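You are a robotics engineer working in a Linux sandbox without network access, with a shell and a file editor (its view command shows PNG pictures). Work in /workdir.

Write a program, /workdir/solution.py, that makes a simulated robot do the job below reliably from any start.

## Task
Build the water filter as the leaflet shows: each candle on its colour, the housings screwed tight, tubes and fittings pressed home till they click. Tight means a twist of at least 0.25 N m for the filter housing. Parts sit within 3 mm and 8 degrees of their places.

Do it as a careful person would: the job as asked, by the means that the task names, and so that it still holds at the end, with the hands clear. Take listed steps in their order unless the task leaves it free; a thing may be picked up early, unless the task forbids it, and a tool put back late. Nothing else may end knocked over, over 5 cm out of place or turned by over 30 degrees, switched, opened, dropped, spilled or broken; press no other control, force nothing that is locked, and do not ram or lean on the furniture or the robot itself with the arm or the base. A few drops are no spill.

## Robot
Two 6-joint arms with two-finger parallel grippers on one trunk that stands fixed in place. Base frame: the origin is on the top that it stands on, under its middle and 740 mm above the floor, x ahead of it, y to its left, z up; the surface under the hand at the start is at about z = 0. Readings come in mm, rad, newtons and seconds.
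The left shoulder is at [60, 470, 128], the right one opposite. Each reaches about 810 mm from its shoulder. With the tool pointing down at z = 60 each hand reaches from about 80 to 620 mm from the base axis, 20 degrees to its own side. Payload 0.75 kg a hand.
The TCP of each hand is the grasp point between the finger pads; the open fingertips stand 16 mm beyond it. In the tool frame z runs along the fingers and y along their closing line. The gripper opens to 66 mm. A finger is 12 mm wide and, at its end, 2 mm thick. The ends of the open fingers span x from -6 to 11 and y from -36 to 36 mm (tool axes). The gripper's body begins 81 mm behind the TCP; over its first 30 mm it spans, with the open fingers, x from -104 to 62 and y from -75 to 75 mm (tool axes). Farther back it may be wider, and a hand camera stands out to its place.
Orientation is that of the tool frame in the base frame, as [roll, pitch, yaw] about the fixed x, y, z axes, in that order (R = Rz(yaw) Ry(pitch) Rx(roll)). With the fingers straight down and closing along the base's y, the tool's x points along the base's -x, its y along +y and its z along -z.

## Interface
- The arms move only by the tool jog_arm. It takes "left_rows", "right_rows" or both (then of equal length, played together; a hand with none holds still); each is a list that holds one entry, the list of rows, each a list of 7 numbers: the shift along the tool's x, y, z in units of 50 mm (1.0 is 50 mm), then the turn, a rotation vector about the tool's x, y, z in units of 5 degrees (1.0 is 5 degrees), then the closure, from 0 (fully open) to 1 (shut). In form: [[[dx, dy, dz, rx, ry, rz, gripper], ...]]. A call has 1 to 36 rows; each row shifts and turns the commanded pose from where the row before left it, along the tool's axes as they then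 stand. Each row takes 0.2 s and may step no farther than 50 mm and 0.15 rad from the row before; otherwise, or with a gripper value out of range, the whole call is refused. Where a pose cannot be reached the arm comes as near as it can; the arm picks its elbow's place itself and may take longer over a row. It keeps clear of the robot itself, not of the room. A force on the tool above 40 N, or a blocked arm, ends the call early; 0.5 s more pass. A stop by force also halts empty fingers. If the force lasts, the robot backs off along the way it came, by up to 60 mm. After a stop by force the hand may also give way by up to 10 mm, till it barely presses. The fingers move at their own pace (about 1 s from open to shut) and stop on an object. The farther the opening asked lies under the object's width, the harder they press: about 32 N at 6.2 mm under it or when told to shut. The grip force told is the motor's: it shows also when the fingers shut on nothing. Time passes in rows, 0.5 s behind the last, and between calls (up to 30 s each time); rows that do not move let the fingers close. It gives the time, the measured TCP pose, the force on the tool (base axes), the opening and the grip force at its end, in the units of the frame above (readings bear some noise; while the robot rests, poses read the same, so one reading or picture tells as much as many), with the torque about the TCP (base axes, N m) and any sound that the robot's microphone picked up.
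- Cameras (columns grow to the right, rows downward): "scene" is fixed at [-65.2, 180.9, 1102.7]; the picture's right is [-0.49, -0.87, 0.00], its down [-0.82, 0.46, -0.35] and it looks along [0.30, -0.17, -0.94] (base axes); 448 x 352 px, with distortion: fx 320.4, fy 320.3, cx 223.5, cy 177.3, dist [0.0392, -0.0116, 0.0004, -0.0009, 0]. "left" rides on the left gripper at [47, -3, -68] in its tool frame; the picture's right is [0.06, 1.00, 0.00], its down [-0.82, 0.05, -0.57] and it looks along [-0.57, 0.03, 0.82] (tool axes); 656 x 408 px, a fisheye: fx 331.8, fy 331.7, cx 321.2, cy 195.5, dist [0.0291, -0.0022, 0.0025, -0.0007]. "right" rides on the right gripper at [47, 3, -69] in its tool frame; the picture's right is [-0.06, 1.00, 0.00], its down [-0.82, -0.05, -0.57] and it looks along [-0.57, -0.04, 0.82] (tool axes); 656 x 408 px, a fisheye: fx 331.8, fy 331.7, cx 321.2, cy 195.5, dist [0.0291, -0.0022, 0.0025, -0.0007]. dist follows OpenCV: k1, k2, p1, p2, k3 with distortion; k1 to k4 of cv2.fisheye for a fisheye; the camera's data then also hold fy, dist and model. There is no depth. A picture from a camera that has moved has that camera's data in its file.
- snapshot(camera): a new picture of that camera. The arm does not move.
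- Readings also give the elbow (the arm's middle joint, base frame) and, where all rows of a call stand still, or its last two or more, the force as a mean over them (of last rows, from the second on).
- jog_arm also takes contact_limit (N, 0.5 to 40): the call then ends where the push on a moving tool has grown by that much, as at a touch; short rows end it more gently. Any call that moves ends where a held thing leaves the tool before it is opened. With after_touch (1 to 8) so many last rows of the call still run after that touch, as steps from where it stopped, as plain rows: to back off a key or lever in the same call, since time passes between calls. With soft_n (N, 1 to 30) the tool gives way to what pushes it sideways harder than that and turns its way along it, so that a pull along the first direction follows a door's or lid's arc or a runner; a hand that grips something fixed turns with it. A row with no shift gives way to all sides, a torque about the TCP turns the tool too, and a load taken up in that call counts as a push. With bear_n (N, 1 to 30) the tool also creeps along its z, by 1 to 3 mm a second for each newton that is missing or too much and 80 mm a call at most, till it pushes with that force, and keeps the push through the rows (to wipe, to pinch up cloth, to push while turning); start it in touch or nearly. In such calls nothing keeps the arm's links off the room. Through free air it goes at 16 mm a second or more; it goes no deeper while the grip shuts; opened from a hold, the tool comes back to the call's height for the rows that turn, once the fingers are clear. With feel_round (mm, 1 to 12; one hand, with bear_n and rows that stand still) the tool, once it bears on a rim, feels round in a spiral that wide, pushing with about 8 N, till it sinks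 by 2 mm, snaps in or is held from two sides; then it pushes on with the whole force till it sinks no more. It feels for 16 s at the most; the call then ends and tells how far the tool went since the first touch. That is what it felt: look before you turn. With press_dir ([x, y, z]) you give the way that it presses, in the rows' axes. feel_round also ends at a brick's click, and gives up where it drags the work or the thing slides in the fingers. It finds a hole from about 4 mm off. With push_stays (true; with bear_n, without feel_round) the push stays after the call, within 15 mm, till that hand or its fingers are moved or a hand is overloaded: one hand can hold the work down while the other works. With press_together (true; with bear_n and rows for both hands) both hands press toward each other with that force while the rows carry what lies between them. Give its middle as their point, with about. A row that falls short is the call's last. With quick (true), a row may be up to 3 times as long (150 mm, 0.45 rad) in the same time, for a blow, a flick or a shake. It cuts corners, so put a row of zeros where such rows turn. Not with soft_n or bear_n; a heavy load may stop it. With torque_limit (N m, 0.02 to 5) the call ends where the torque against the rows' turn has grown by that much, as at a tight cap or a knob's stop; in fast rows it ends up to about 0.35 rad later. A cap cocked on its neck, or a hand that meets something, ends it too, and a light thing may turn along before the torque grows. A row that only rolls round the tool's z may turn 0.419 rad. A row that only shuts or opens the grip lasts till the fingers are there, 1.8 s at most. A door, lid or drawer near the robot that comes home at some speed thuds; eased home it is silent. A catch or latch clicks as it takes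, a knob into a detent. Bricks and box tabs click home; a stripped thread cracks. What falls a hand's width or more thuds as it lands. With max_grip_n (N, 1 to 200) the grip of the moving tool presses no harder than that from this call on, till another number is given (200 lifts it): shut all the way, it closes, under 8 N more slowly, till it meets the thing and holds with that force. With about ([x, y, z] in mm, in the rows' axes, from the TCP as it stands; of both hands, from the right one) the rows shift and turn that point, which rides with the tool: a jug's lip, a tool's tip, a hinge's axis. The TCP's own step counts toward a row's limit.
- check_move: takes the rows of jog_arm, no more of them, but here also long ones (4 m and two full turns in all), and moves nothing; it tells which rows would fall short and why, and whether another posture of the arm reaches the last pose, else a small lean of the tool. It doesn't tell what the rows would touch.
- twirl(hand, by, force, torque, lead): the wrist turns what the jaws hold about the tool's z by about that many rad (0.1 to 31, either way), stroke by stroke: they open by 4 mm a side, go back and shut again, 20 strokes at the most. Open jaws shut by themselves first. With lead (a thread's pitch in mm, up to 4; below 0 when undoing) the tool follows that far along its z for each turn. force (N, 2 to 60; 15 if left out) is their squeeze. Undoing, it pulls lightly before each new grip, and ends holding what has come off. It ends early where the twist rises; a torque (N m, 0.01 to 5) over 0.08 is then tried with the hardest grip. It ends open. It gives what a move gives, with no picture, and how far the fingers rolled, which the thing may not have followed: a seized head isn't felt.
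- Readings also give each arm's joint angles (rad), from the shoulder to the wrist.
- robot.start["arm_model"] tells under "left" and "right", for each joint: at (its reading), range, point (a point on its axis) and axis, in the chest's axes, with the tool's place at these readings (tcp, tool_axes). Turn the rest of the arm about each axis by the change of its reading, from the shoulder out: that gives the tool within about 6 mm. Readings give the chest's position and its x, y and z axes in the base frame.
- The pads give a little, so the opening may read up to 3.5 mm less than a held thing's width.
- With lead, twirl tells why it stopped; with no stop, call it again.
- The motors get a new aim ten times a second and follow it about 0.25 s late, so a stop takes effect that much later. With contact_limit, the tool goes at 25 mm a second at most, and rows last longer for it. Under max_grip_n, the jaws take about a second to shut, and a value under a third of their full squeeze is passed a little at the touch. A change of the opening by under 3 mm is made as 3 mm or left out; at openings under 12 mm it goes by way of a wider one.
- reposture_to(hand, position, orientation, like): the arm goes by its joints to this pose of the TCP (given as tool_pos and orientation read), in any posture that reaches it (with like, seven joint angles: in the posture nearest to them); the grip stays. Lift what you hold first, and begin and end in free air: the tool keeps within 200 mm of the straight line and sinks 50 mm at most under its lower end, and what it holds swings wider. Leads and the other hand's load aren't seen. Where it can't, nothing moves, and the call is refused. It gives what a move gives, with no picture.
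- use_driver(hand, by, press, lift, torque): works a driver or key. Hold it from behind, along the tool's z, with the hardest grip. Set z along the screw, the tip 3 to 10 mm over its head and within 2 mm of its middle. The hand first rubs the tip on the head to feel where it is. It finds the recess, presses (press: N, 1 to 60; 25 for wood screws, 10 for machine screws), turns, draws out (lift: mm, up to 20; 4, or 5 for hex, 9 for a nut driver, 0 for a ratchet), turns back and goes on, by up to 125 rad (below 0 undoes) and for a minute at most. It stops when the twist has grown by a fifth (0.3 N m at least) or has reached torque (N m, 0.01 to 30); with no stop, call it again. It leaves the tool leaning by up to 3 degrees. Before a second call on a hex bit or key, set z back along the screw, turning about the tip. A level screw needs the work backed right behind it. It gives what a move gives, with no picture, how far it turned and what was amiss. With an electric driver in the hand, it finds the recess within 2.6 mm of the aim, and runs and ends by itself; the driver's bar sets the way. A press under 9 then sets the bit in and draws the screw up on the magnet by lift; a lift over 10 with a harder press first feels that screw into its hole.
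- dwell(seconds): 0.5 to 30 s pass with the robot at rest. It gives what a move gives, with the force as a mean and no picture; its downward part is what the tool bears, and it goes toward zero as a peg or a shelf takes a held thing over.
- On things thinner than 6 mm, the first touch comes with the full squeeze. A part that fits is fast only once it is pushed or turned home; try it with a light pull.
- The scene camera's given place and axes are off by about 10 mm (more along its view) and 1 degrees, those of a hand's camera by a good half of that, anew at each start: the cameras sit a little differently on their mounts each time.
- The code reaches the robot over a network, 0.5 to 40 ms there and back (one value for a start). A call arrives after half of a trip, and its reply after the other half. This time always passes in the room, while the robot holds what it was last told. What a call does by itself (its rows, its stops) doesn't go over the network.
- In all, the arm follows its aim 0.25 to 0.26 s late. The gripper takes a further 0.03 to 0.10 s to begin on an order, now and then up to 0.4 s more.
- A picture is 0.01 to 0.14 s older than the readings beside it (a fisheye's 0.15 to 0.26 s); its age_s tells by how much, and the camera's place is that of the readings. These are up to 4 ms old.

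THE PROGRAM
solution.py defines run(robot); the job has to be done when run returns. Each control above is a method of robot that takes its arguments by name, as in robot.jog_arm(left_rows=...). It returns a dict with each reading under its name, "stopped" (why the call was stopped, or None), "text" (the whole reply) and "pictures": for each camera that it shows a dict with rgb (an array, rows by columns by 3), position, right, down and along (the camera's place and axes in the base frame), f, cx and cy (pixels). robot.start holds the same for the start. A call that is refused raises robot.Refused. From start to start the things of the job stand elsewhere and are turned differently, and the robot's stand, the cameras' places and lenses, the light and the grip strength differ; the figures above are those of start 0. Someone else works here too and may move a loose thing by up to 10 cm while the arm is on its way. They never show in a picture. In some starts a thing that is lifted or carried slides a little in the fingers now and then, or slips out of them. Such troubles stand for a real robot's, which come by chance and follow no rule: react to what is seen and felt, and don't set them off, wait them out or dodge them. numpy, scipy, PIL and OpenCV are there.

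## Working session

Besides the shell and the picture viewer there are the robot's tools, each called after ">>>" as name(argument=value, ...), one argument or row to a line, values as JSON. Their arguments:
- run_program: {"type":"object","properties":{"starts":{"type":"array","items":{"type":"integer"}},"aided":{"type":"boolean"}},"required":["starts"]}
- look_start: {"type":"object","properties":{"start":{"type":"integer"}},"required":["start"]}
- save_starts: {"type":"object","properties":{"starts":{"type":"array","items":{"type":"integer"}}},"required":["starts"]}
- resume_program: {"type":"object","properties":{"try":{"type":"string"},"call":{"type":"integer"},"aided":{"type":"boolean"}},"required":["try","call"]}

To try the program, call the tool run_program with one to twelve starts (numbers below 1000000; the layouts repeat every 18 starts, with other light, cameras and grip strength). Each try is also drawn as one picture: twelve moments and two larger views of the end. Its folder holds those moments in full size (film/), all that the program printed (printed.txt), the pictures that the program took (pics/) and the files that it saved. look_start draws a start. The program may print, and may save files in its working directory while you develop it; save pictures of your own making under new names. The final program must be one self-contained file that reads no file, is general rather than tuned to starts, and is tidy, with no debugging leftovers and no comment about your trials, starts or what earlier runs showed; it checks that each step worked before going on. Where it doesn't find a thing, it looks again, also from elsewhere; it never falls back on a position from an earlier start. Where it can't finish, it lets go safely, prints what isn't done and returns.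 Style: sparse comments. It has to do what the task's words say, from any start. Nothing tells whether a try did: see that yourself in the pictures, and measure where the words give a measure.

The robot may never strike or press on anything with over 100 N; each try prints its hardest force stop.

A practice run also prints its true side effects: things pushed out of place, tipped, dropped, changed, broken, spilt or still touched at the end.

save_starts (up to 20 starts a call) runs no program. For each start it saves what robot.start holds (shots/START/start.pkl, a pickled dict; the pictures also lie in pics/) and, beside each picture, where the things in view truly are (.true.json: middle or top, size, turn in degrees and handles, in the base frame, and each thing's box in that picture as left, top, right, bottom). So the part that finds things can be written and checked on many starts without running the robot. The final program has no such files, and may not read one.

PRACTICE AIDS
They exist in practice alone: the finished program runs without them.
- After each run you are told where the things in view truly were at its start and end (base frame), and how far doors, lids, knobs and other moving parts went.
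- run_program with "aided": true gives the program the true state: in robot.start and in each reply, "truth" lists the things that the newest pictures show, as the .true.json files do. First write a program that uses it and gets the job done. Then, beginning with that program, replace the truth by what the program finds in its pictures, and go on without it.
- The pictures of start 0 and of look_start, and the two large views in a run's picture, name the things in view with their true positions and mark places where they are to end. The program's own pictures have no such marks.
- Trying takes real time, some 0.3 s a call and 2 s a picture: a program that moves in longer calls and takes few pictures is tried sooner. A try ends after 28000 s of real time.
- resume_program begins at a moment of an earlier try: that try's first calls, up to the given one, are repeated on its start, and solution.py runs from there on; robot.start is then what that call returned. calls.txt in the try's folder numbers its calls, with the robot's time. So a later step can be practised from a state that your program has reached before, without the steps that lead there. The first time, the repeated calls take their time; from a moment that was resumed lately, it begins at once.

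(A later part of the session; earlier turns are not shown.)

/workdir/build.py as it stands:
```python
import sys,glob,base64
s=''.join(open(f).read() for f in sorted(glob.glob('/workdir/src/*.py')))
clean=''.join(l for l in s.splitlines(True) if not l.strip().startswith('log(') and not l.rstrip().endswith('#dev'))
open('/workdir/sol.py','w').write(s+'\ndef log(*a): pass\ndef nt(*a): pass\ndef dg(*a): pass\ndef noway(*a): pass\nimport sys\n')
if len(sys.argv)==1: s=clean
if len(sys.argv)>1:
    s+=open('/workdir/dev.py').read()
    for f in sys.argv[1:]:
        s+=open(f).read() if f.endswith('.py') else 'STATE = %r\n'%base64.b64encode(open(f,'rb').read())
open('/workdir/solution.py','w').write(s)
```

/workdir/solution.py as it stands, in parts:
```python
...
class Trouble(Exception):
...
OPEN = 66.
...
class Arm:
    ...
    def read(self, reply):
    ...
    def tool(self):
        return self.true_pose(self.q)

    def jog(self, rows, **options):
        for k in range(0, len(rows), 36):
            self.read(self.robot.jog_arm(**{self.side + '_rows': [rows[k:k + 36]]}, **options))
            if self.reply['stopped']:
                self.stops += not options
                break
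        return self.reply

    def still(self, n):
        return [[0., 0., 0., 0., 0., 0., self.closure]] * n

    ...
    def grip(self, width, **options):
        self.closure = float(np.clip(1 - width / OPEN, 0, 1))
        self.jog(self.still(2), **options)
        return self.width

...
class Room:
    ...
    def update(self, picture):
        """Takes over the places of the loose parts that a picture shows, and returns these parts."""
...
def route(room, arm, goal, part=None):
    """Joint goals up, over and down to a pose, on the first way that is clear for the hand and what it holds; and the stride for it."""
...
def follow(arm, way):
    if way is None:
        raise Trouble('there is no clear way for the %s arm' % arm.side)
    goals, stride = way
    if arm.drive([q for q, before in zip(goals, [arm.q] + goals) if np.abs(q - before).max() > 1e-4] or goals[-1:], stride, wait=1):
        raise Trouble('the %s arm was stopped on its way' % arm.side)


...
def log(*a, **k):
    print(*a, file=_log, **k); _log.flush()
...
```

```bash
cd /workdir && sed -n 258,665p src/f_job.py
```

```text
        last = known[0] if known else self.room.head[:2, 3]
        spots = sorted(product((430, 290, 150), range(-540, 200, 140)), key=lambda spot: np.linalg.norm(spot - last))
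        for spot in [last + step for step in ((0, 0), (-80, 0), (80, 0), (0, 80), (0, -80))] + spots:
            yield from self.look_at(arm, spot, sought=part if part.lost else None)

    def find(self, arm, part):
        for k, picture in enumerate(self.search(arm, part)):
            if part in self.room.update(picture) or part.T is not None and part.moved and self.room.confirm(picture, part):
                return
            log(' not seen', self.robot.n)
            if part.moved and k == 2:
                break
            if k == 4:
                part.T = None
        part.lost = True
        raise Trouble('no %s stands ready' % part.name)

    def find_fallen(self, arm, part, place):
        """Seeks a part in any pose, and makes sure of it from several sides."""
        room, fallen, doubted = self.room, FALLEN[part.name], []
        for picture in self.search(arm, part):
            guesses = [found.T @ shift(z=fallen.middle) for found in room.sight_fallen(picture, part)]
            spots = [spot for spot in guesses if sum(apart(spot, other) < 25 for other in doubted) < 2]
            log(' sought', self.robot.n, len(guesses), [T[:3, 3] for T in spots[:1]])
            if not spots:
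                continue
            pictures = self.look_at(arm, spots[0][:3, 3], 200, sought=part)
            for _ in range(2):
                pictures += self.look_at(arm, spots[0][:3, 3], 180, 25, pictures, part)
            best = room.pin_down([picture] + pictures, part)
            log(' lies', self.robot.n, best.T[:3, 3], tilt_of(best.T), part.lowest(best.T), best.hits, best.tried, nt(self, part, best.T))
            if best.hits > max((.4 if part.sort == 'spout' else .45) * best.tried, 70) and -6 < part.lowest(best.T) < 140:
                room.map_ground([picture] + pictures, fallen.colour)
                part.lies(best.T)
                part.see_turn((pictures + [picture])[0])
                off = inv(room.head @ place) @ part.T
                play = 9 if part.sort == 'bung' and off[2, 3] < 5 else 3.5
                part.fitted = np.hypot(*off[:2, 3]) < play and off[2, 3] < 13 and tilt_of(off) < 25 and faces_right(part, off)
                part.place = place @ turn('z', yaw_of(off))
                return
            doubted.append(spots[0])
        raise Trouble('no %s is found' % part.name)

    def see_spout(self, arm, spout):
        """Only from straight above does the hook show which way it points."""
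        return any(self.room.confirm(picture, spout) for picture in self.look_at(arm, apply(spout.T, [0, 20, 0]), 330, -15))

    def spout_stands(self, arm, spout, place):
        """Whether a lost spout stands where it was let go of, where it came from, or in its socket."""
        last = spout.T
        for T in (last, spout.source, self.room.head @ place):
            spout.T = T
            if T is not None and tilt_of(T) < 15 and self.see_spout(arm, spout):
                spout.lies(spout.T)
                return True
        spout.T = last
        return False

    def track(self, arm, part, mm, degrees, needed=True):
        """Sees again where a part is that the hand is about to take."""
        sigma = spread((mm, mm, .5), (.3, .3, degrees if part.sort in ('tube', 'elbow', 'knob') else .01))
        middle = pose(p=part.T[:3, 3])
        if part.fallen:
            sigma, middle = spread((mm, mm, .3), (.3, .3, degrees / 3)), part.middle(part.T)
        model = placed(part.model or part.kind.model, inv(middle) @ part.T)
        picture = arm.look().behind(self.room.screens(part))
        found = refine(picture, model, middle, sigma, (2 * mm + 6, 10, 6, 3, 2), around(mm), .5)
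        log(' track', self.robot.n, dg(inv(middle) @ found.T), found.hits, found.tried)
        if found.hits >= max((.25 if part.fallen else .33) * found.tried, 12):
            part.T = found.T @ inv(middle) @ part.T
            part.see_turn(picture)
        elif needed:
            raise Trouble('the %s is not where it was' % part.name)

    def grasp(self, arm, part, way):
        _, hold, G, place = way
        if G is None:
            raise Trouble('the %s cannot be reached' % part.name)
        log(' plan', arm.side, round(way.effort), 'lean', round(tilt_of(G @ DOWN)), 'from', (part.T @ G)[:3, 2], 'to', (place @ G)[:3, 2], hold.width)
        arm.closure = 1 - hold.opening / OPEN
        part.tried.append(part.T @ G)
        travel(self.room, arm, part.T @ G @ shift(z=-50))
        self.track(arm, part, 7, 8)
        arm.reach(part.T @ G @ shift(z=-28), part.T @ G @ shift(z=-8), stride=12)
        self.track(arm, part, 2, 2, len(part.tried) < 2)
        if not (part.fallen and arm.move(part.T @ G, stride=2.5, contact_limit=25)):
            arm.settle(part.T @ G, within=1.3, height=.7, tries=5)
        pads = shift(3.75, 0, 15 - hold.bite)
        off = to_vec(inv(arm.tool @ pads) @ part.T @ G @ pads)
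        log(' at', dg(from_vec(off)), arm.force)
        if np.linalg.norm(off[:3]) > 5:
            raise Trouble('the hand does not get to the %s' % part.name)
        part.hold, part.width, part.place = pads @ from_vec(off * [1, 0, 1, 0, 1, 0]) @ inv(G @ pads), hold.width, place
        part.fitted, part.moved, part.mishaps, part.source = False, True, 0, part.slide @ part.T
        self.loads[arm], arm.heard = part, ''
        arm.grip(0, max_grip_n=hold.squeeze)
        log(' width', arm.width, arm.reply[arm.side + '_finger_force'])
        self.check_hold(arm)
        if part.slide[:3, 3].any():
            slide, part.slide = part.slide, np.eye(4)
            arm.reach(slide @ arm.tool, stride=7)

    def take(self, arm, part, way):
        self.grasp(arm, part, way)
        arm.reach(shift(z=way.hold.draw + 15) @ arm.tool, stride=8)
        self.check_hold(arm)

    def rests(self, arm, part):
        """Places on the bare table for a part, the better the more upright it is and the easier it is taken from there."""
        room, fitter = self.room, self.right if self.loads[self.right] in (None, part) else self.left
        fitter = arm if part.sort == 'gauge' else fitter
        hand, posts, places = hand_points(min(HOLDS[part.sort].opening + 10, OPEN)), room.posts(part), []

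        def efforts(arm, spot, lean):
            poses = [hand_at(spot + 20 * UP, yaw, lean) for yaw in range(0, 360, 36)]
            return np.minimum([cost(room, arm, [T, T @ shift(z=-50)], hand, posts, 200, True) for T in poses], 200)

        spots = sorted(room.bare_spots(),
                       key=lambda bare: np.sort(efforts(fitter, bare[0], 45))[:4].mean() + min(efforts(arm, bare[0], 25)) - 3 * bare[1])
        for (rank, (spot, _)), tilt in product(enumerate(spots[:1 + part.relays]), FALLEN[part.name].rests):
            slant = 0 if tilt == 180 and part.sort == 'candle' else tilt
            idle = (slant == 180) * (200 if rank < part.relays else 40 * part.relays)
            for (k, effort), face in product(enumerate(efforts(fitter, spot, slant % 180 / 2)), (0, 180) if part.sort in FLAT else ROLLED):
                T = turn('z', 36 * k) @ turn('y', -tilt) @ turn('z', face)
                T = pose(p=spot - [*part.middle(T)[:2, 3], part.lowest(T)]) @ T
                places.append((15 + 5 * rank + slant / 3 + idle + min(effort, 40 + effort / 20), inv(room.head) @ T))
        return sorted(places, key=lambda place: place[0])

    def lay_down(self, arm, part):
        """Puts the held part on the bare table, to take it afresh."""
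        room, hand = self.room, hand_points(min(part.width + 12, OPEN))

        def effort(penalty, place):
            T = room.head @ place @ inv(part.hold)
            return penalty + cost(room, arm, [T, T @ shift(z=-40), shift(z=35) @ T], hand, room.posts(part), low=True)

        for _, place in sorted(self.rests(arm, part), key=lambda rest: effort(*rest))[:8]:
            rest = room.head @ place
            way = route(room, arm, shift(z=35) @ rest @ inv(part.hold), part)
            if way:
                break
        log(' lay', self.robot.n, rest[:3, 3], tilt_of(rest))
        follow(arm, way)
        self.see_hold(arm, arm.look())
        arm.move(shift(z=12) @ rest @ inv(part.hold), rest @ inv(part.hold), stride=4, contact_limit=25)
        self.let_go(arm)
        part.fallen, part.relays, part.tried = True, part.relays + 1, part.tried[:1]
        self.recover(arm)

    def set_aside(self, part):
        arm = self.right
        self.use(arm)
        self.find(arm, part)
        way = self.plan(arm, part, [rest for rest in self.rests(arm, part) if tilt_of(rest[1]) < 1], True)
        log(' aside', self.robot.n, part.name, part.T[:3, 3])
        self.take(arm, part, way)
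        self.lay_down(arm, part)
        part.fallen = part.lost = part.moved = tilt_of(part.T) > 10
        part.tried, part.relays = [], 0

    def make_room(self, arm, part):
        """Frees a fallen part that is hemmed in: sets a loose neighbour aside, or else pushes it out with the shut fingertips."""
        room, points = self.room, apply(part.T, part.points(4))
        hardship = next(hardships(room, arm, part, [0 * UP]))
        log(' hardship', self.robot.n, hardship)
        if hardship < 35 or part.shoves > 5:
            return False
        part.shoves += 1
        gaps = {other: post_gaps(points, other.posts()).min() for other in room.standing(part)
                if other.sort in TALL and not other.fitted and len(other.tried) < 2}
        if min(gaps.values(), default=np.inf) < 35:
            self.set_aside(min(gaps, key=gaps.get))
            return True
        shove = plan_shove(room, arm, part, hardship - 10 if hardship < 900 else 1000)
        if shove:
            arm.grip(0, max_grip_n=200)
            travel(room, arm, shove[0] @ shift(z=-45))
            arm.move(shove[0], stride=4, contact_limit=20)
            log(' shoving', self.robot.n, dg(inv(shove[0]) @ arm.tool), arm.force)
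            arm.move(pose(p=shove[1]) @ arm.tool, stride=4, contact_limit=20)
            log(' shoved', dg(inv(shove[0]) @ arm.tool), arm.force)
            self.recover(arm)
        return shove is not None

    def holds(self, arm):
        width = self.loads[arm].width
        return abs(arm.width - width) < min(4, .5 * width)

    def check_hold(self, arm):
        part = self.loads[arm]
        if not self.holds(arm):
            raise Trouble('the %s is not in the fingers' % part.name)
        part.T = arm.tool @ part.hold

    def see_hold(self, arm, picture):
        """Learns how the part lies in the fingers now; tells whether that could be made out."""
        self.check_hold(arm)
        part, pads = self.loads[arm], shift(4, 0, 7)
        model = placed(part.kind.whole or part.model or part.kind.model, inv(pads) @ part.hold)
        sigma = PLAY_IN_HAND.get(part.sort, spread((1, .3, 1), (.3, 2, .5)))
        slips = [turn('y', sign * angle) for angle in (10, 22, 35, 48) for sign in (1, -1)]
        slips += [shift(x, 0, z) for x, z in ((0, 4), (4, 0), (-4, 0), (0, -4), (0, 9), (4, 5))]
        if part.sort == 'spout':
            slips += [pose(p=-way * part.hold[:3, 2]) @ turn('y', angle) for way in (7, 14, 21, 28) for angle in (0, -10, 10, -20)]
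        found = refine(picture, model, arm.tool @ pads, sigma, (16, 10, 6, 3, 2), slips, .75)
        if found.hits < .6 * found.tried:
            slips += [turn(axis, angle) for axis in 'xz' for angle in (12, -12, 25, -25, 40, -40)]
            rolled = refine(picture, model, arm.tool @ pads, spread((3, 1, 3), 6), (24, 16, 10, 6, 3, 2), slips, .75)
            log(' rolled', self.robot.n, dg(inv(arm.tool @ pads) @ rolled.T), rolled.hits, rolled.tried, 'not', found.hits)
            found = rolled if rolled.hits > 1.25 * found.hits else found
        log(' hand', self.robot.n, dg(inv(arm.tool @ pads) @ found.T), found.hits, found.tried)
        clear = found.hits > .35 * found.tried
        if clear:
            part.hold = inv(arm.tool) @ found.T @ inv(pads) @ part.hold
        part.T = arm.tool @ part.hold
        return clear

    def see_head(self, picture, part):
        """The head as it stands in this picture, which is truer close by than the arm's own reckoning."""
        room = self.room
        picture = picture.behind(room.screens(part) + ([] if part.sort == 'ring' else list(part.posts() + [0, 0, 1, 0, 0])))
        nudges = around(5) + around(12, 8)
        found = refine(picture, room.assembly, room.head, spread((3, 3, 1), (.15, .15, .5)), (14, 8, 5, 3, 2), nudges, .5)
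        log(' head', dg(inv(room.head) @ found.T), found.hits, found.tried)
        if found.tried < 30:
            return room.head
        room.head_lost = found.hits < max((.2 if part.mishaps else .35) * found.tried, 15)
        if room.head_lost:
            raise Trouble('the head is not where it was')
        if apart(found.T @ part.place, room.head @ part.place) > 2.5 and found.hits > 50:
            room.move_head(found.T)
        return found.T

    def find_head_again(self, arm):
        room = self.room
        travel(room, arm, vantage(room, arm, apply(room.head, [-30, 100 * (arm is self.left), 0]), 370), self.loads[arm])
        picture = arm.look()
        nudges = [step @ turn('z', yaw) for k in range(7) for step in around(17 * k, max(6 * k, 1)) for yaw in (0, 8, -8)]
        found = refine(picture, room.assembly, room.head, spread((15, 15, 1), (.2, .2, 6)), (16, 8, 4, 2), nudges, .5)
        log(' head again', self.robot.n, dg(inv(room.head) @ found.T), found.hits, found.tried)
        if found.hits > max(.3 * found.tried, 80):
            room.move_head(found.T)
        room.head_lost = False

    def hover(self, arm, place, height, aside=(0, 0)):
        """Holds the part over its place; returns that place as seen from there."""
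        part = self.loads[arm]
        self.check_hold(arm)
        arm.reach(self.room.head @ shift(*aside, height) @ place @ inv(part.hold), stride=10)
        picture = arm.look()
        clear, T = self.see_hold(arm, picture), shift(z=SOCKETS[part.sort].free) @ self.room.head @ place @ inv(part.hold)
        spare = self.room.spare(T, hand_points(arm.width), self.room.posts(part))
        log(' spare', round(spare, 1))
        if not (clear and spare > -6 and arm.joints_for(T) is not None):
            part.lost = True
            raise Trouble('the %s sits badly in the fingers' % part.name)
        return self.see_head(picture, part) @ place

    def height(self, arm, seat):
        return (inv(seat) @ arm.tool @ self.loads[arm].hold)[2, 3]

    def is_in(self, arm, part, seat, height):
        """Whether the held part has clicked, or else looks to be in its socket below some height."""
        if 'snap' in arm.heard:
            return True
        self.see_hold(arm, arm.look())
        off = inv(seat) @ part.T
        log(' seen', dg(off), nt(self, part, seat))
        return off[2, 3] < height and np.hypot(*off[:2, 3]) < 6.5 and tilt_of(off) < 12

    def sink(self, arm, part, seat):
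        """Lowers the held part onto its socket, and feels for the opening if it lands on the rim."""
        socket = SOCKETS[part.sort]
        entry, inside = socket.entry, socket.entry - socket.sure
        for level in (entry - 3.5, max(entry - 8, 3)):
            arm.move(seat @ shift(z=level) @ inv(part.hold), stride=3)
            log(' in', dg(inv(seat) @ arm.tool @ part.hold), arm.force)
            if not inside < self.height(arm, seat) < level + 1.5:
                break
        for force in (9, 12) if part.sort == 'bung' else ():
            if self.height(arm, seat) > inside:
                arm.bear(-force * UP, part.hold[:3, 3])
                log(' borne', dg(inv(seat) @ arm.tool @ part.hold), arm.force)
        if self.height(arm, seat) > inside and part.sort != 'bung':
            arm.push(5, bear_n=5, feel_round=4, press_dir=[float(v) for v in -arm.tool[2, :3]])
            log(' felt', dg(inv(seat) @ arm.tool @ part.hold), arm.force)

    def enter(self, arm, part):
        """Brings the held part into its socket."""
        socket = SOCKETS[part.sort]
        self.carry(arm)
        for nudge in [np.eye(4)] * 2 + around(1.5, 3):
            seat = self.hover(arm, part.place, socket.entry + 8, socket.aside)
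            if any(socket.aside):
                arm.reach(seat @ shift(z=socket.entry + 8) @ inv(part.hold), stride=8)
            arm.settle(seat @ nudge @ shift(z=socket.entry + 2.5) @ inv(part.hold), part.hold[:3, 3], .7, 1.2)
            log(' over', self.robot.n, dg(inv(seat) @ arm.tool @ part.hold), nt(self, part, seat))
            arm.heard = ''
            self.sink(arm, part, seat @ nudge)
            if self.is_in(arm, part, seat, socket.entry - socket.sure + .5):
                return seat
            arm.move(shift(z=socket.entry + 8 - self.height(arm, seat)) @ arm.tool, stride=5)
        raise Trouble('the %s does not go in' % part.name)

    def press(self, arm, part, seat):
        """Presses the held part straight down, ever harder, till it clicks or is home."""
        clicks = SOCKETS[part.sort].clicks
        while self.height(arm, seat) > 4:
            before = self.height(arm, seat)
            arm.move(seat @ shift(z=max(before - 7, 1.5)) @ inv(part.hold), stride=3.5)
            log(' down', dg(inv(seat) @ arm.tool @ part.hold), arm.force)
            if self.height(arm, seat) > before - 2.5:
                break
        for force in (12, 16, 20, 24, 28, 31, 34, 36):
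            arm.bear(-force * UP, part.hold[:3, 3])
            height = self.height(arm, seat)
            log(' press', force, dg(inv(seat) @ arm.tool @ part.hold), arm.force, arm.heard, nt(self, part, seat))
            home = 'snap' in arm.heard and force >= 20 if clicks else force >= 24 and height < .8
            if home or height < (-9 if part.sort == 'spout' else -3.5):
                break
        arm.bear(-2 * UP, part.hold[:3, 3])
        if clicks and not self.is_in(arm, part, seat, 8):
            raise Trouble('the %s has missed its socket' % part.name)

    def hook(self, arm, part):
        """Hooks the ring's far side over its boss and draws it snug, so that it falls home when let go."""
        grip = unit(apply(inv(part.hold), [3.75, 0, 13]) * [1, 1, 0])
        dip = pose(p=26 * grip) @ pose(rot(np.radians(8) * np.cross(grip, UP))) @ pose(p=-26 * grip)
        travel(self.room, arm, shift(z=44) @ self.room.head @ part.place @ dip @ inv(part.hold), part)
        seat = self.hover(arm, part.place @ dip, 32) @ inv(dip)
        level = DISC + 2.2 - part.place[2, 3] - apply(inv(part.hold), [(-1.2, 0, 15), (8.7, 0, 15)])[:, 2].min()
        for slack, height, within in ((3, 7, 1.), (3, 0, 1.5), (-1, 0, .6)):
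            arm.settle(seat @ pose(p=(level + height) * UP - slack * grip) @ dip @ inv(part.hold), part.hold[:3, 3], within, 1., 5)
            log(' hook', self.robot.n, dg(inv(seat) @ arm.tool @ part.hold), grip, arm.force)
        self.check_hold(arm)

    def cover(self, arm, part):
        """Lowers a housing over its candle onto the thread."""
        travel(self.room, arm, shift(z=112) @ self.room.head @ part.place @ inv(part.hold), part)
        seat = self.hover(arm, part.place, 106, SOCKETS['housing'].aside)
        arm.reach(seat @ shift(z=104) @ inv(part.hold), stride=15)
        arm.settle(seat @ shift(z=97) @ inv(part.hold), part.hold[:3, 3], 1.5, 3)
        arm.reach(*(seat @ shift(z=height) @ inv(part.hold) for height in (75, 45)), stride=8)
        seat = self.hover(arm, part.place, 20)
        arm.settle(seat @ shift(z=13.7) @ inv(part.hold), part.hold[:3, 3], .6, 2)
        log(' over', self.robot.n, dg(inv(seat) @ arm.tool @ part.hold), arm.force)
        arm.move(seat @ shift(z=5.7) @ inv(part.hold), stride=3, wait=1)
        log(' in', dg(inv(seat) @ arm.tool @ part.hold), arm.force)
        if (inv(seat) @ arm.tool @ part.hold)[2, 3] > 12.7:
            raise Trouble('the housing does not get down to its thread')
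        return seat

    def screw(self, arm, seat):
        """Turns a housing down stroke by stroke: briskly at first, slowly near the end of its thread."""
        heading = heading_to(arm, seat[:3, 3])
        turned, stroke, brisk = 0., 2.4, 2 * np.pi * TURNS - .9
        arm.reach(hand_at(apply(seat, [0, 0, 90]), np.degrees(np.arctan2(-arm.tool[0, 1], arm.tool[1, 1]))))
        while turned < 2 * np.pi * (TURNS + 1):
            start = hand_at(apply(seat, [0, 0, 82.7 + PITCH * max(TURNS - turned / 2 / np.pi, 0)]), heading + np.degrees(stroke / 2))
            arm.reach(start)
            arm.settle(start, (0, 0, 0), 1, 3, 3)
            if abs(arm.grip(0, max_grip_n=200) - HOLDS['housing'].width) > 4:
                raise Trouble('the housing is not in the fingers')
            first, stopped = arm.q[5], None
            quick = np.clip(brisk - turned, 0, stroke)
            for angle, step in ((quick, .3), (stroke - quick, .035)):
                n = int(np.ceil(angle / step))
                if n and not stopped:
                    row = [0., 0., float(PITCH * angle / n / 2 / np.pi / 50), 0., 0., float(np.degrees(angle / n) / 5), 1.]
                    stopped = arm.jog([row] * n, torque_limit=.2)['stopped']
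            turned += arm.q[5] - first
            log(' turn', self.robot.n, round(np.degrees(turned)), dg(inv(start) @ arm.tool), arm.force, arm.torque, nt(self, 'housing', seat))
            if stopped:
                for _ in range(12):
                    arm.jog([[0., 0., 0., 0., 0., .15, 1.]] + arm.still(3))
                    log('   tight', dg(inv(start) @ arm.tool), arm.torque, nt(self, 'housing', seat))
                    if arm.torque[2] > TIGHT:
                        arm.grip(OPEN)
                        return
            arm.grip(OPEN)
        self.reseat(arm, seat, heading)
        raise Trouble('the housing does not come tight')

    def reseat(self, arm, seat, heading):
        """A housing that spins freely has missed its thread: lifts it a little and sets it down again."""
        T = hand_at(apply(seat, [0, 0, 80]), heading)
        arm.reach(T)
        arm.settle(T, (0, 0, 0), 1, 2, 4)
        arm.grip(0)
        arm.move(shift(z=15) @ T, stride=3)
        arm.settle(shift(z=15) @ T, (0, 0, 80), .7, 6, 4)
        arm.move(shift(z=6) @ T, stride=2, wait=1)
        log(' reseated', dg(inv(T) @ arm.tool), arm.force, nt(self, 'housing', seat))
        arm.grip(OPEN)

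    def let_go(self, arm):
        part = self.loads[arm]
        part.T, part.hold, self.loads[arm] = arm.tool @ part.hold, None, None
        arm.grip(min(max(arm.width, part.width) + 12, OPEN))

    def inspect(self, arm, part, leeway=0.):
        """Draws back and tells whether a part is home: by its click, or else by how it looks."""
        room, socket = self.room, SOCKETS[part.sort]
        arm.back_off(80 if part.sort == 'spout' else 40)
        part.T = room.head @ part.place
        if socket.clicks and 'snap' in arm.heard:
            log(' AFTER snap', self.robot.n, nt(self, part, part.T))
            return True
```

```bash
cd /workdir && cat dev.py ds.py sec.py; grep -n "def travel" -B32 -A22 src/e_room.py
```

```text
CALLS=[]
import sys, pickle, traceback, time
np.set_printoptions(precision=2, suppress=True, linewidth=200)
_log = open('log.txt', 'w')
def log(*a, **k):
    print(*a, file=_log, **k); _log.flush()
def dg(T):
    x = to_vec(T); return np.r_[x[:3], np.degrees(x[3:])]
class Spy:
    def __init__(s, robot, n=0):
        s._r = robot; s.n = n; s.start = robot.start; s.Refused = robot.Refused; s.truth = None; s.t = 0
    def __getattr__(s, name):
        f = getattr(s._r, name)
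        def call(**kw):
            r = f(**kw); s.n += 1; s.truth = r.get('truth') or s.truth; s.t = r.get('t', s.t)
            if name=='jog_arm': CALLS.append((s.n,sys._getframe(2).f_code.co_name,sys._getframe(3).f_code.co_name,kw,{k:v for k,v in r.items() if k=='t' or k=='stopped' or k.startswith(list(kw)[0][:4])}))
            extra = [l for l in r['text'].split('\n') if not l.startswith(('left', 'right', 'chest', 't:', 'taken', 'stops so far', 'stopped in', 'hardest press', 'head pan'))]
            if extra or r.get('stopped'): log('   #%d t=%.0f' % (s.n, s.t), name, (r.get('stopped') or '').split('; the comm')[0], extra)
            return r
        return call
_look = Arm.look
PICS = []
def _dlook(self, *a, **k):
    p = _look(self, *a, **k)
    n = self.robot.n
    pickle.dump(dict(data=p.data, tool=p.tool, mount=p.mount, width=p.width, q=p.q, side=self.side, truth=self.robot.truth), open('p%04d.pkl' % n, 'wb'))
    p.n = n
    return p
Arm.look = _dlook
STATE = None
def save_state(J):
    arms = {a.side: {k: getattr(a, k) for k in ('offsets', 'base', 'slack', 'mount', 'closure', 'axes', 'points', 'zero', 'limits', 'home', 'side', 'cast')} for a in (J.right, J.left)}
    room = {k: v for k, v in vars(J.room).items() if k != 'parts'}
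    parts = [{k: v for k, v in vars(p).items() if k not in ('kind', 'model')} for p in J.room.parts]
    pickle.dump((J.robot.n, arms, room, parts), open('s%04d.pkl' % J.robot.n, 'wb')); log('STATE', J.robot.n); pickle.dump(CALLS,open('calls.pkl','wb'))
def checkpoint(J):
    J.right.jog(J.right.still(1)); save_state(J)
def begin(robot):
    if STATE is None:
        J = Job(Spy(robot)); J.prepare(); checkpoint(J); return J
    import base64
    n, arms, room, parts = pickle.loads(base64.b64decode(STATE)); robot = Spy(robot, n)
    init = Arm.__init__
    def restore(a, robot, side):
        a.robot = robot; a.heard = ''; vars(a).update(arms[side]); a.read(robot.start)
    Arm.__init__ = restore; J = Job(robot); Arm.__init__ = init
    vars(J.room).update(room)
    for p, d in zip(J.room.parts, parts): vars(p).update(d); p.kind = KINDS[p.name]
    J.loads[J.right] = next((p for p in J.room.parts if p.hold is not None), None); J.busy = J.left if J.left.tool[1, 3] < 350 else J.right
    return J
TN={'cream candle':'sediment','black candle':'carbon','green candle':'mineral'}
def nt(J,name,T):
    name=getattr(name,'name',name); name=TN.get(name,name)
    ts=[t for t in J.robot.truth or [] if name in t['name']]
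    if ts:
        t=min(ts,key=lambda t:np.linalg.norm(np.array(t['centre'][:2])-T[:2,3])); return 'TRUE %s z%s tilt %s yaw %s'%(t['centre'][:2],t['foot_top_z'],t['tilt'],t['yaw'])
    return ''
def noway(room,arm,goal,part):
    pickle.dump((arm.side,arm.q,arm.width,goal,part and (part.name,part.hold),room.posts(part)),open('w%04d.pkl'%arm.robot.n,'wb')); return arm.robot.n
import sys,glob,re,collections
S=collections.defaultdict(list); other=[]
for d in sorted(glob.glob('runs/%s*'%sys.argv[1]),key=lambda d:int(d.split('start')[1])):
    L=open(d+'/log.txt').read(); s=d.split('start')[1]
    for sec in L.split('===== ')[1:]:
        name=re.match(r'[a-z ]+',sec)[0].strip(); n=re.search(r'\d+',sec)[0]; fl='FAILED' in sec
        tr=[t.replace('the ','').replace(name,'').strip()[:14] for t in re.findall(r'TROUBLE \d+ (.*)',sec) if t!='dropped']+re.findall(r'\n (aside|shoving) ',sec)
        tr=','.join('%s*%d'%kv if kv[1]>1 else kv[0] for kv in collections.Counter(tr).items())+' TB'*('Traceback' in sec)
        if 'FORCED DROP' in sec or 'left the tool' in sec: S[name.split()[-1]].append((fl,'%s@%s'%(s,n)+('[%s]'%tr if tr else '')))
        elif fl or tr: other.append('%s %s@%s[%s]%s'%(name.split()[-1],s,n,tr,'FAIL'*fl))
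for k,v in S.items(): print(k,'ok %d/%d'%(sum(not f for f,_ in v),len(v)),*[t for f,t in v if not f and '[' in t],'\n   FAIL',*[t for f,t in v if f])
print('OTHER',*other)
import sys,glob,re
for a in sys.argv[1:]:
    s,n=a.split('@'); L=open(sorted(glob.glob('runs/*_start'+s))[-1]+'/log.txt').read()
    sec=[x for x in L.split('===== ')[1:] if int(re.search(r'\d+',x)[0])<=int(n)][-1]
    t='\n'.join(l for l in sec.split('\n') if not l.startswith((' sought',' head [',' spare',' track','   tight',' turn',' down',' width')) and 'check_move' not in l)
    t=re.sub(r'(\d\.\d)\d+',r'\1',t); t=re.sub(r' +',' ',t).replace('.0,',',').replace('.0]',']')
    print('==',s,t)
377-    floor = 45 if all(other.fitted for other in room.parts if other.name == 'housing') else 100
378-    ends, cramped = [min(room.spare(T, hand, posts), 0) for T in (start, goal)], min(arm.elbow_room(arm.q) + 3, 0)
379-
380-    def spare(T):
381-        away = min(apart(T, start), apart(T, goal), 40)
382-        wanted = min(10, *(end + .1 * np.linalg.norm(T[:3, 3] - E[:3, 3]) * (away > 5) for end, E in zip(ends, (start, goal))))
383-        below = min(room.gaps(apply(T, load), posts).min(), apply(T, load)[:, 2].min() - floor) - .4 * away if away > 5 else np.inf
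384-        return min(room.spare(T, hand, posts) - wanted, below)
385-
386-    for over in crossings(arm, start, goal):
387-        least = np.inf
388-        for q in over:
389-            least = min(least, spare(arm.true_pose(q))) if least > best[0] else least
390-        if least > best[0] + 1:
391-            legs = leg(arm, arm.q, over[0]) + leg(arm, over[-1], last)
392-            least = min(least, *(spare(arm.true_pose(q)) for q in legs), *(2 * (arm.elbow_room(q) - cramped) for q in over + legs))
393-        if least > best[0] + 1:
394-            best = least, ([*over[:-1:2], over[-1], last], 45. if least > -1 else 12.)
395-        if best[0] > -1:
396-            break
397-    if best[0] < -1: log(' tight way', best[0], noway(room, arm, goal, part))  #dev
398-    return best[1]
399-
400-
401-def follow(arm, way):
402-    if way is None:
403-        raise Trouble('there is no clear way for the %s arm' % arm.side)
404-    goals, stride = way
405-    if arm.drive([q for q, before in zip(goals, [arm.q] + goals) if np.abs(q - before).max() > 1e-4] or goals[-1:], stride, wait=1):
406-        raise Trouble('the %s arm was stopped on its way' % arm.side)
407-
408-
409:def travel(room, arm, goal, part=None):
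410-    follow(arm, route(room, arm, goal, part))
411-
412-
413-def vantage(room, arm, spot, height=275, best_lean=0, unlike=(), sought=None):
414-    """A good pose from which to look down on a spot, well apart from where some pictures were taken."""
415-    hand, posts, best = hand_points(OPEN), room.posts(), (np.inf, None)
416-    target, screens = circle([*spot[:2], 8 + PLATE * room.on_plate([*spot[:2], 0])], 12, 6, None).points, room.blinds(sought)
417-    for lean in (0, 15, 30, -15):
418-        for yaw in range(-180, 180, 20):
419-            T = hand_at([*spot[:2], 0], yaw, lean)
420-            sight = T[:3, :3] @ [-.33, 0, 1]
421-            T[:3, 3] += sight * height / sight[2] - T[:3, :3] @ arm.mount[:3, 3]
422-            score = ((lean - best_lean) / 15) ** 2 + sum((max(200 - apart(T @ arm.mount, p.camera), 0) / 50) ** 2 for p in unlike)
423-            score += 20 * np.mean(~in_sight((T @ arm.mount)[:3, 3], target, screens)) if sought else 0
424-            score += cost(room, arm, [T], hand, posts, best[0] - score)
425-            if score < best[0]:
426-                best = score, T
427-    return best[1] if best[0] < 70 else None
```

```bash
cd /workdir && cat > exp_drop.py <<'EOF'

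import random
_travel = travel
DROPS = {}
def travel(room, arm, goal, part=None):
    caller = sys._getframe(1).f_code.co_name
    if not DROPS:
        rng = random.Random(int(abs(room.head[0, 3]) * 1000))
        DROPS.update(rng=rng, todo=['gauge', rng.choice(['ring', 'candle', 'bung', 'housing', 'tube', 'elbow', 'knob'])])
    rng = DROPS['rng']
    if part is not None and caller in ('hook', 'carry', 'cover') and part.sort in DROPS['todo']:
        way = route(room, arm, goal, part)
        if way:
            DROPS['todo'].remove(part.sort)
            goals, stride = way
            follow(arm, (goals[:max(1, int(rng.random() * (len(goals) - 1) + .5))], stride))
            log(' FORCED DROP', part.name, arm.robot.n, arm.tool[:3, 3])
            arm.grip(min(arm.width + 14, OPEN)); arm.jog(arm.still(3)); arm.grip(0)
            raise Trouble('dropped')
    _travel(room, arm, goal, part)
EOF
python3 build.py exp_drop.py exp.py && python3 -c "import ast;ast.parse(open('solution.py').read())" && rm -rf runs/041_start16[4-9] runs/041_start17[0-4] runs/043_start17* runs/043_start18[1-9] && du -sh .
```

```text
389M	.
```

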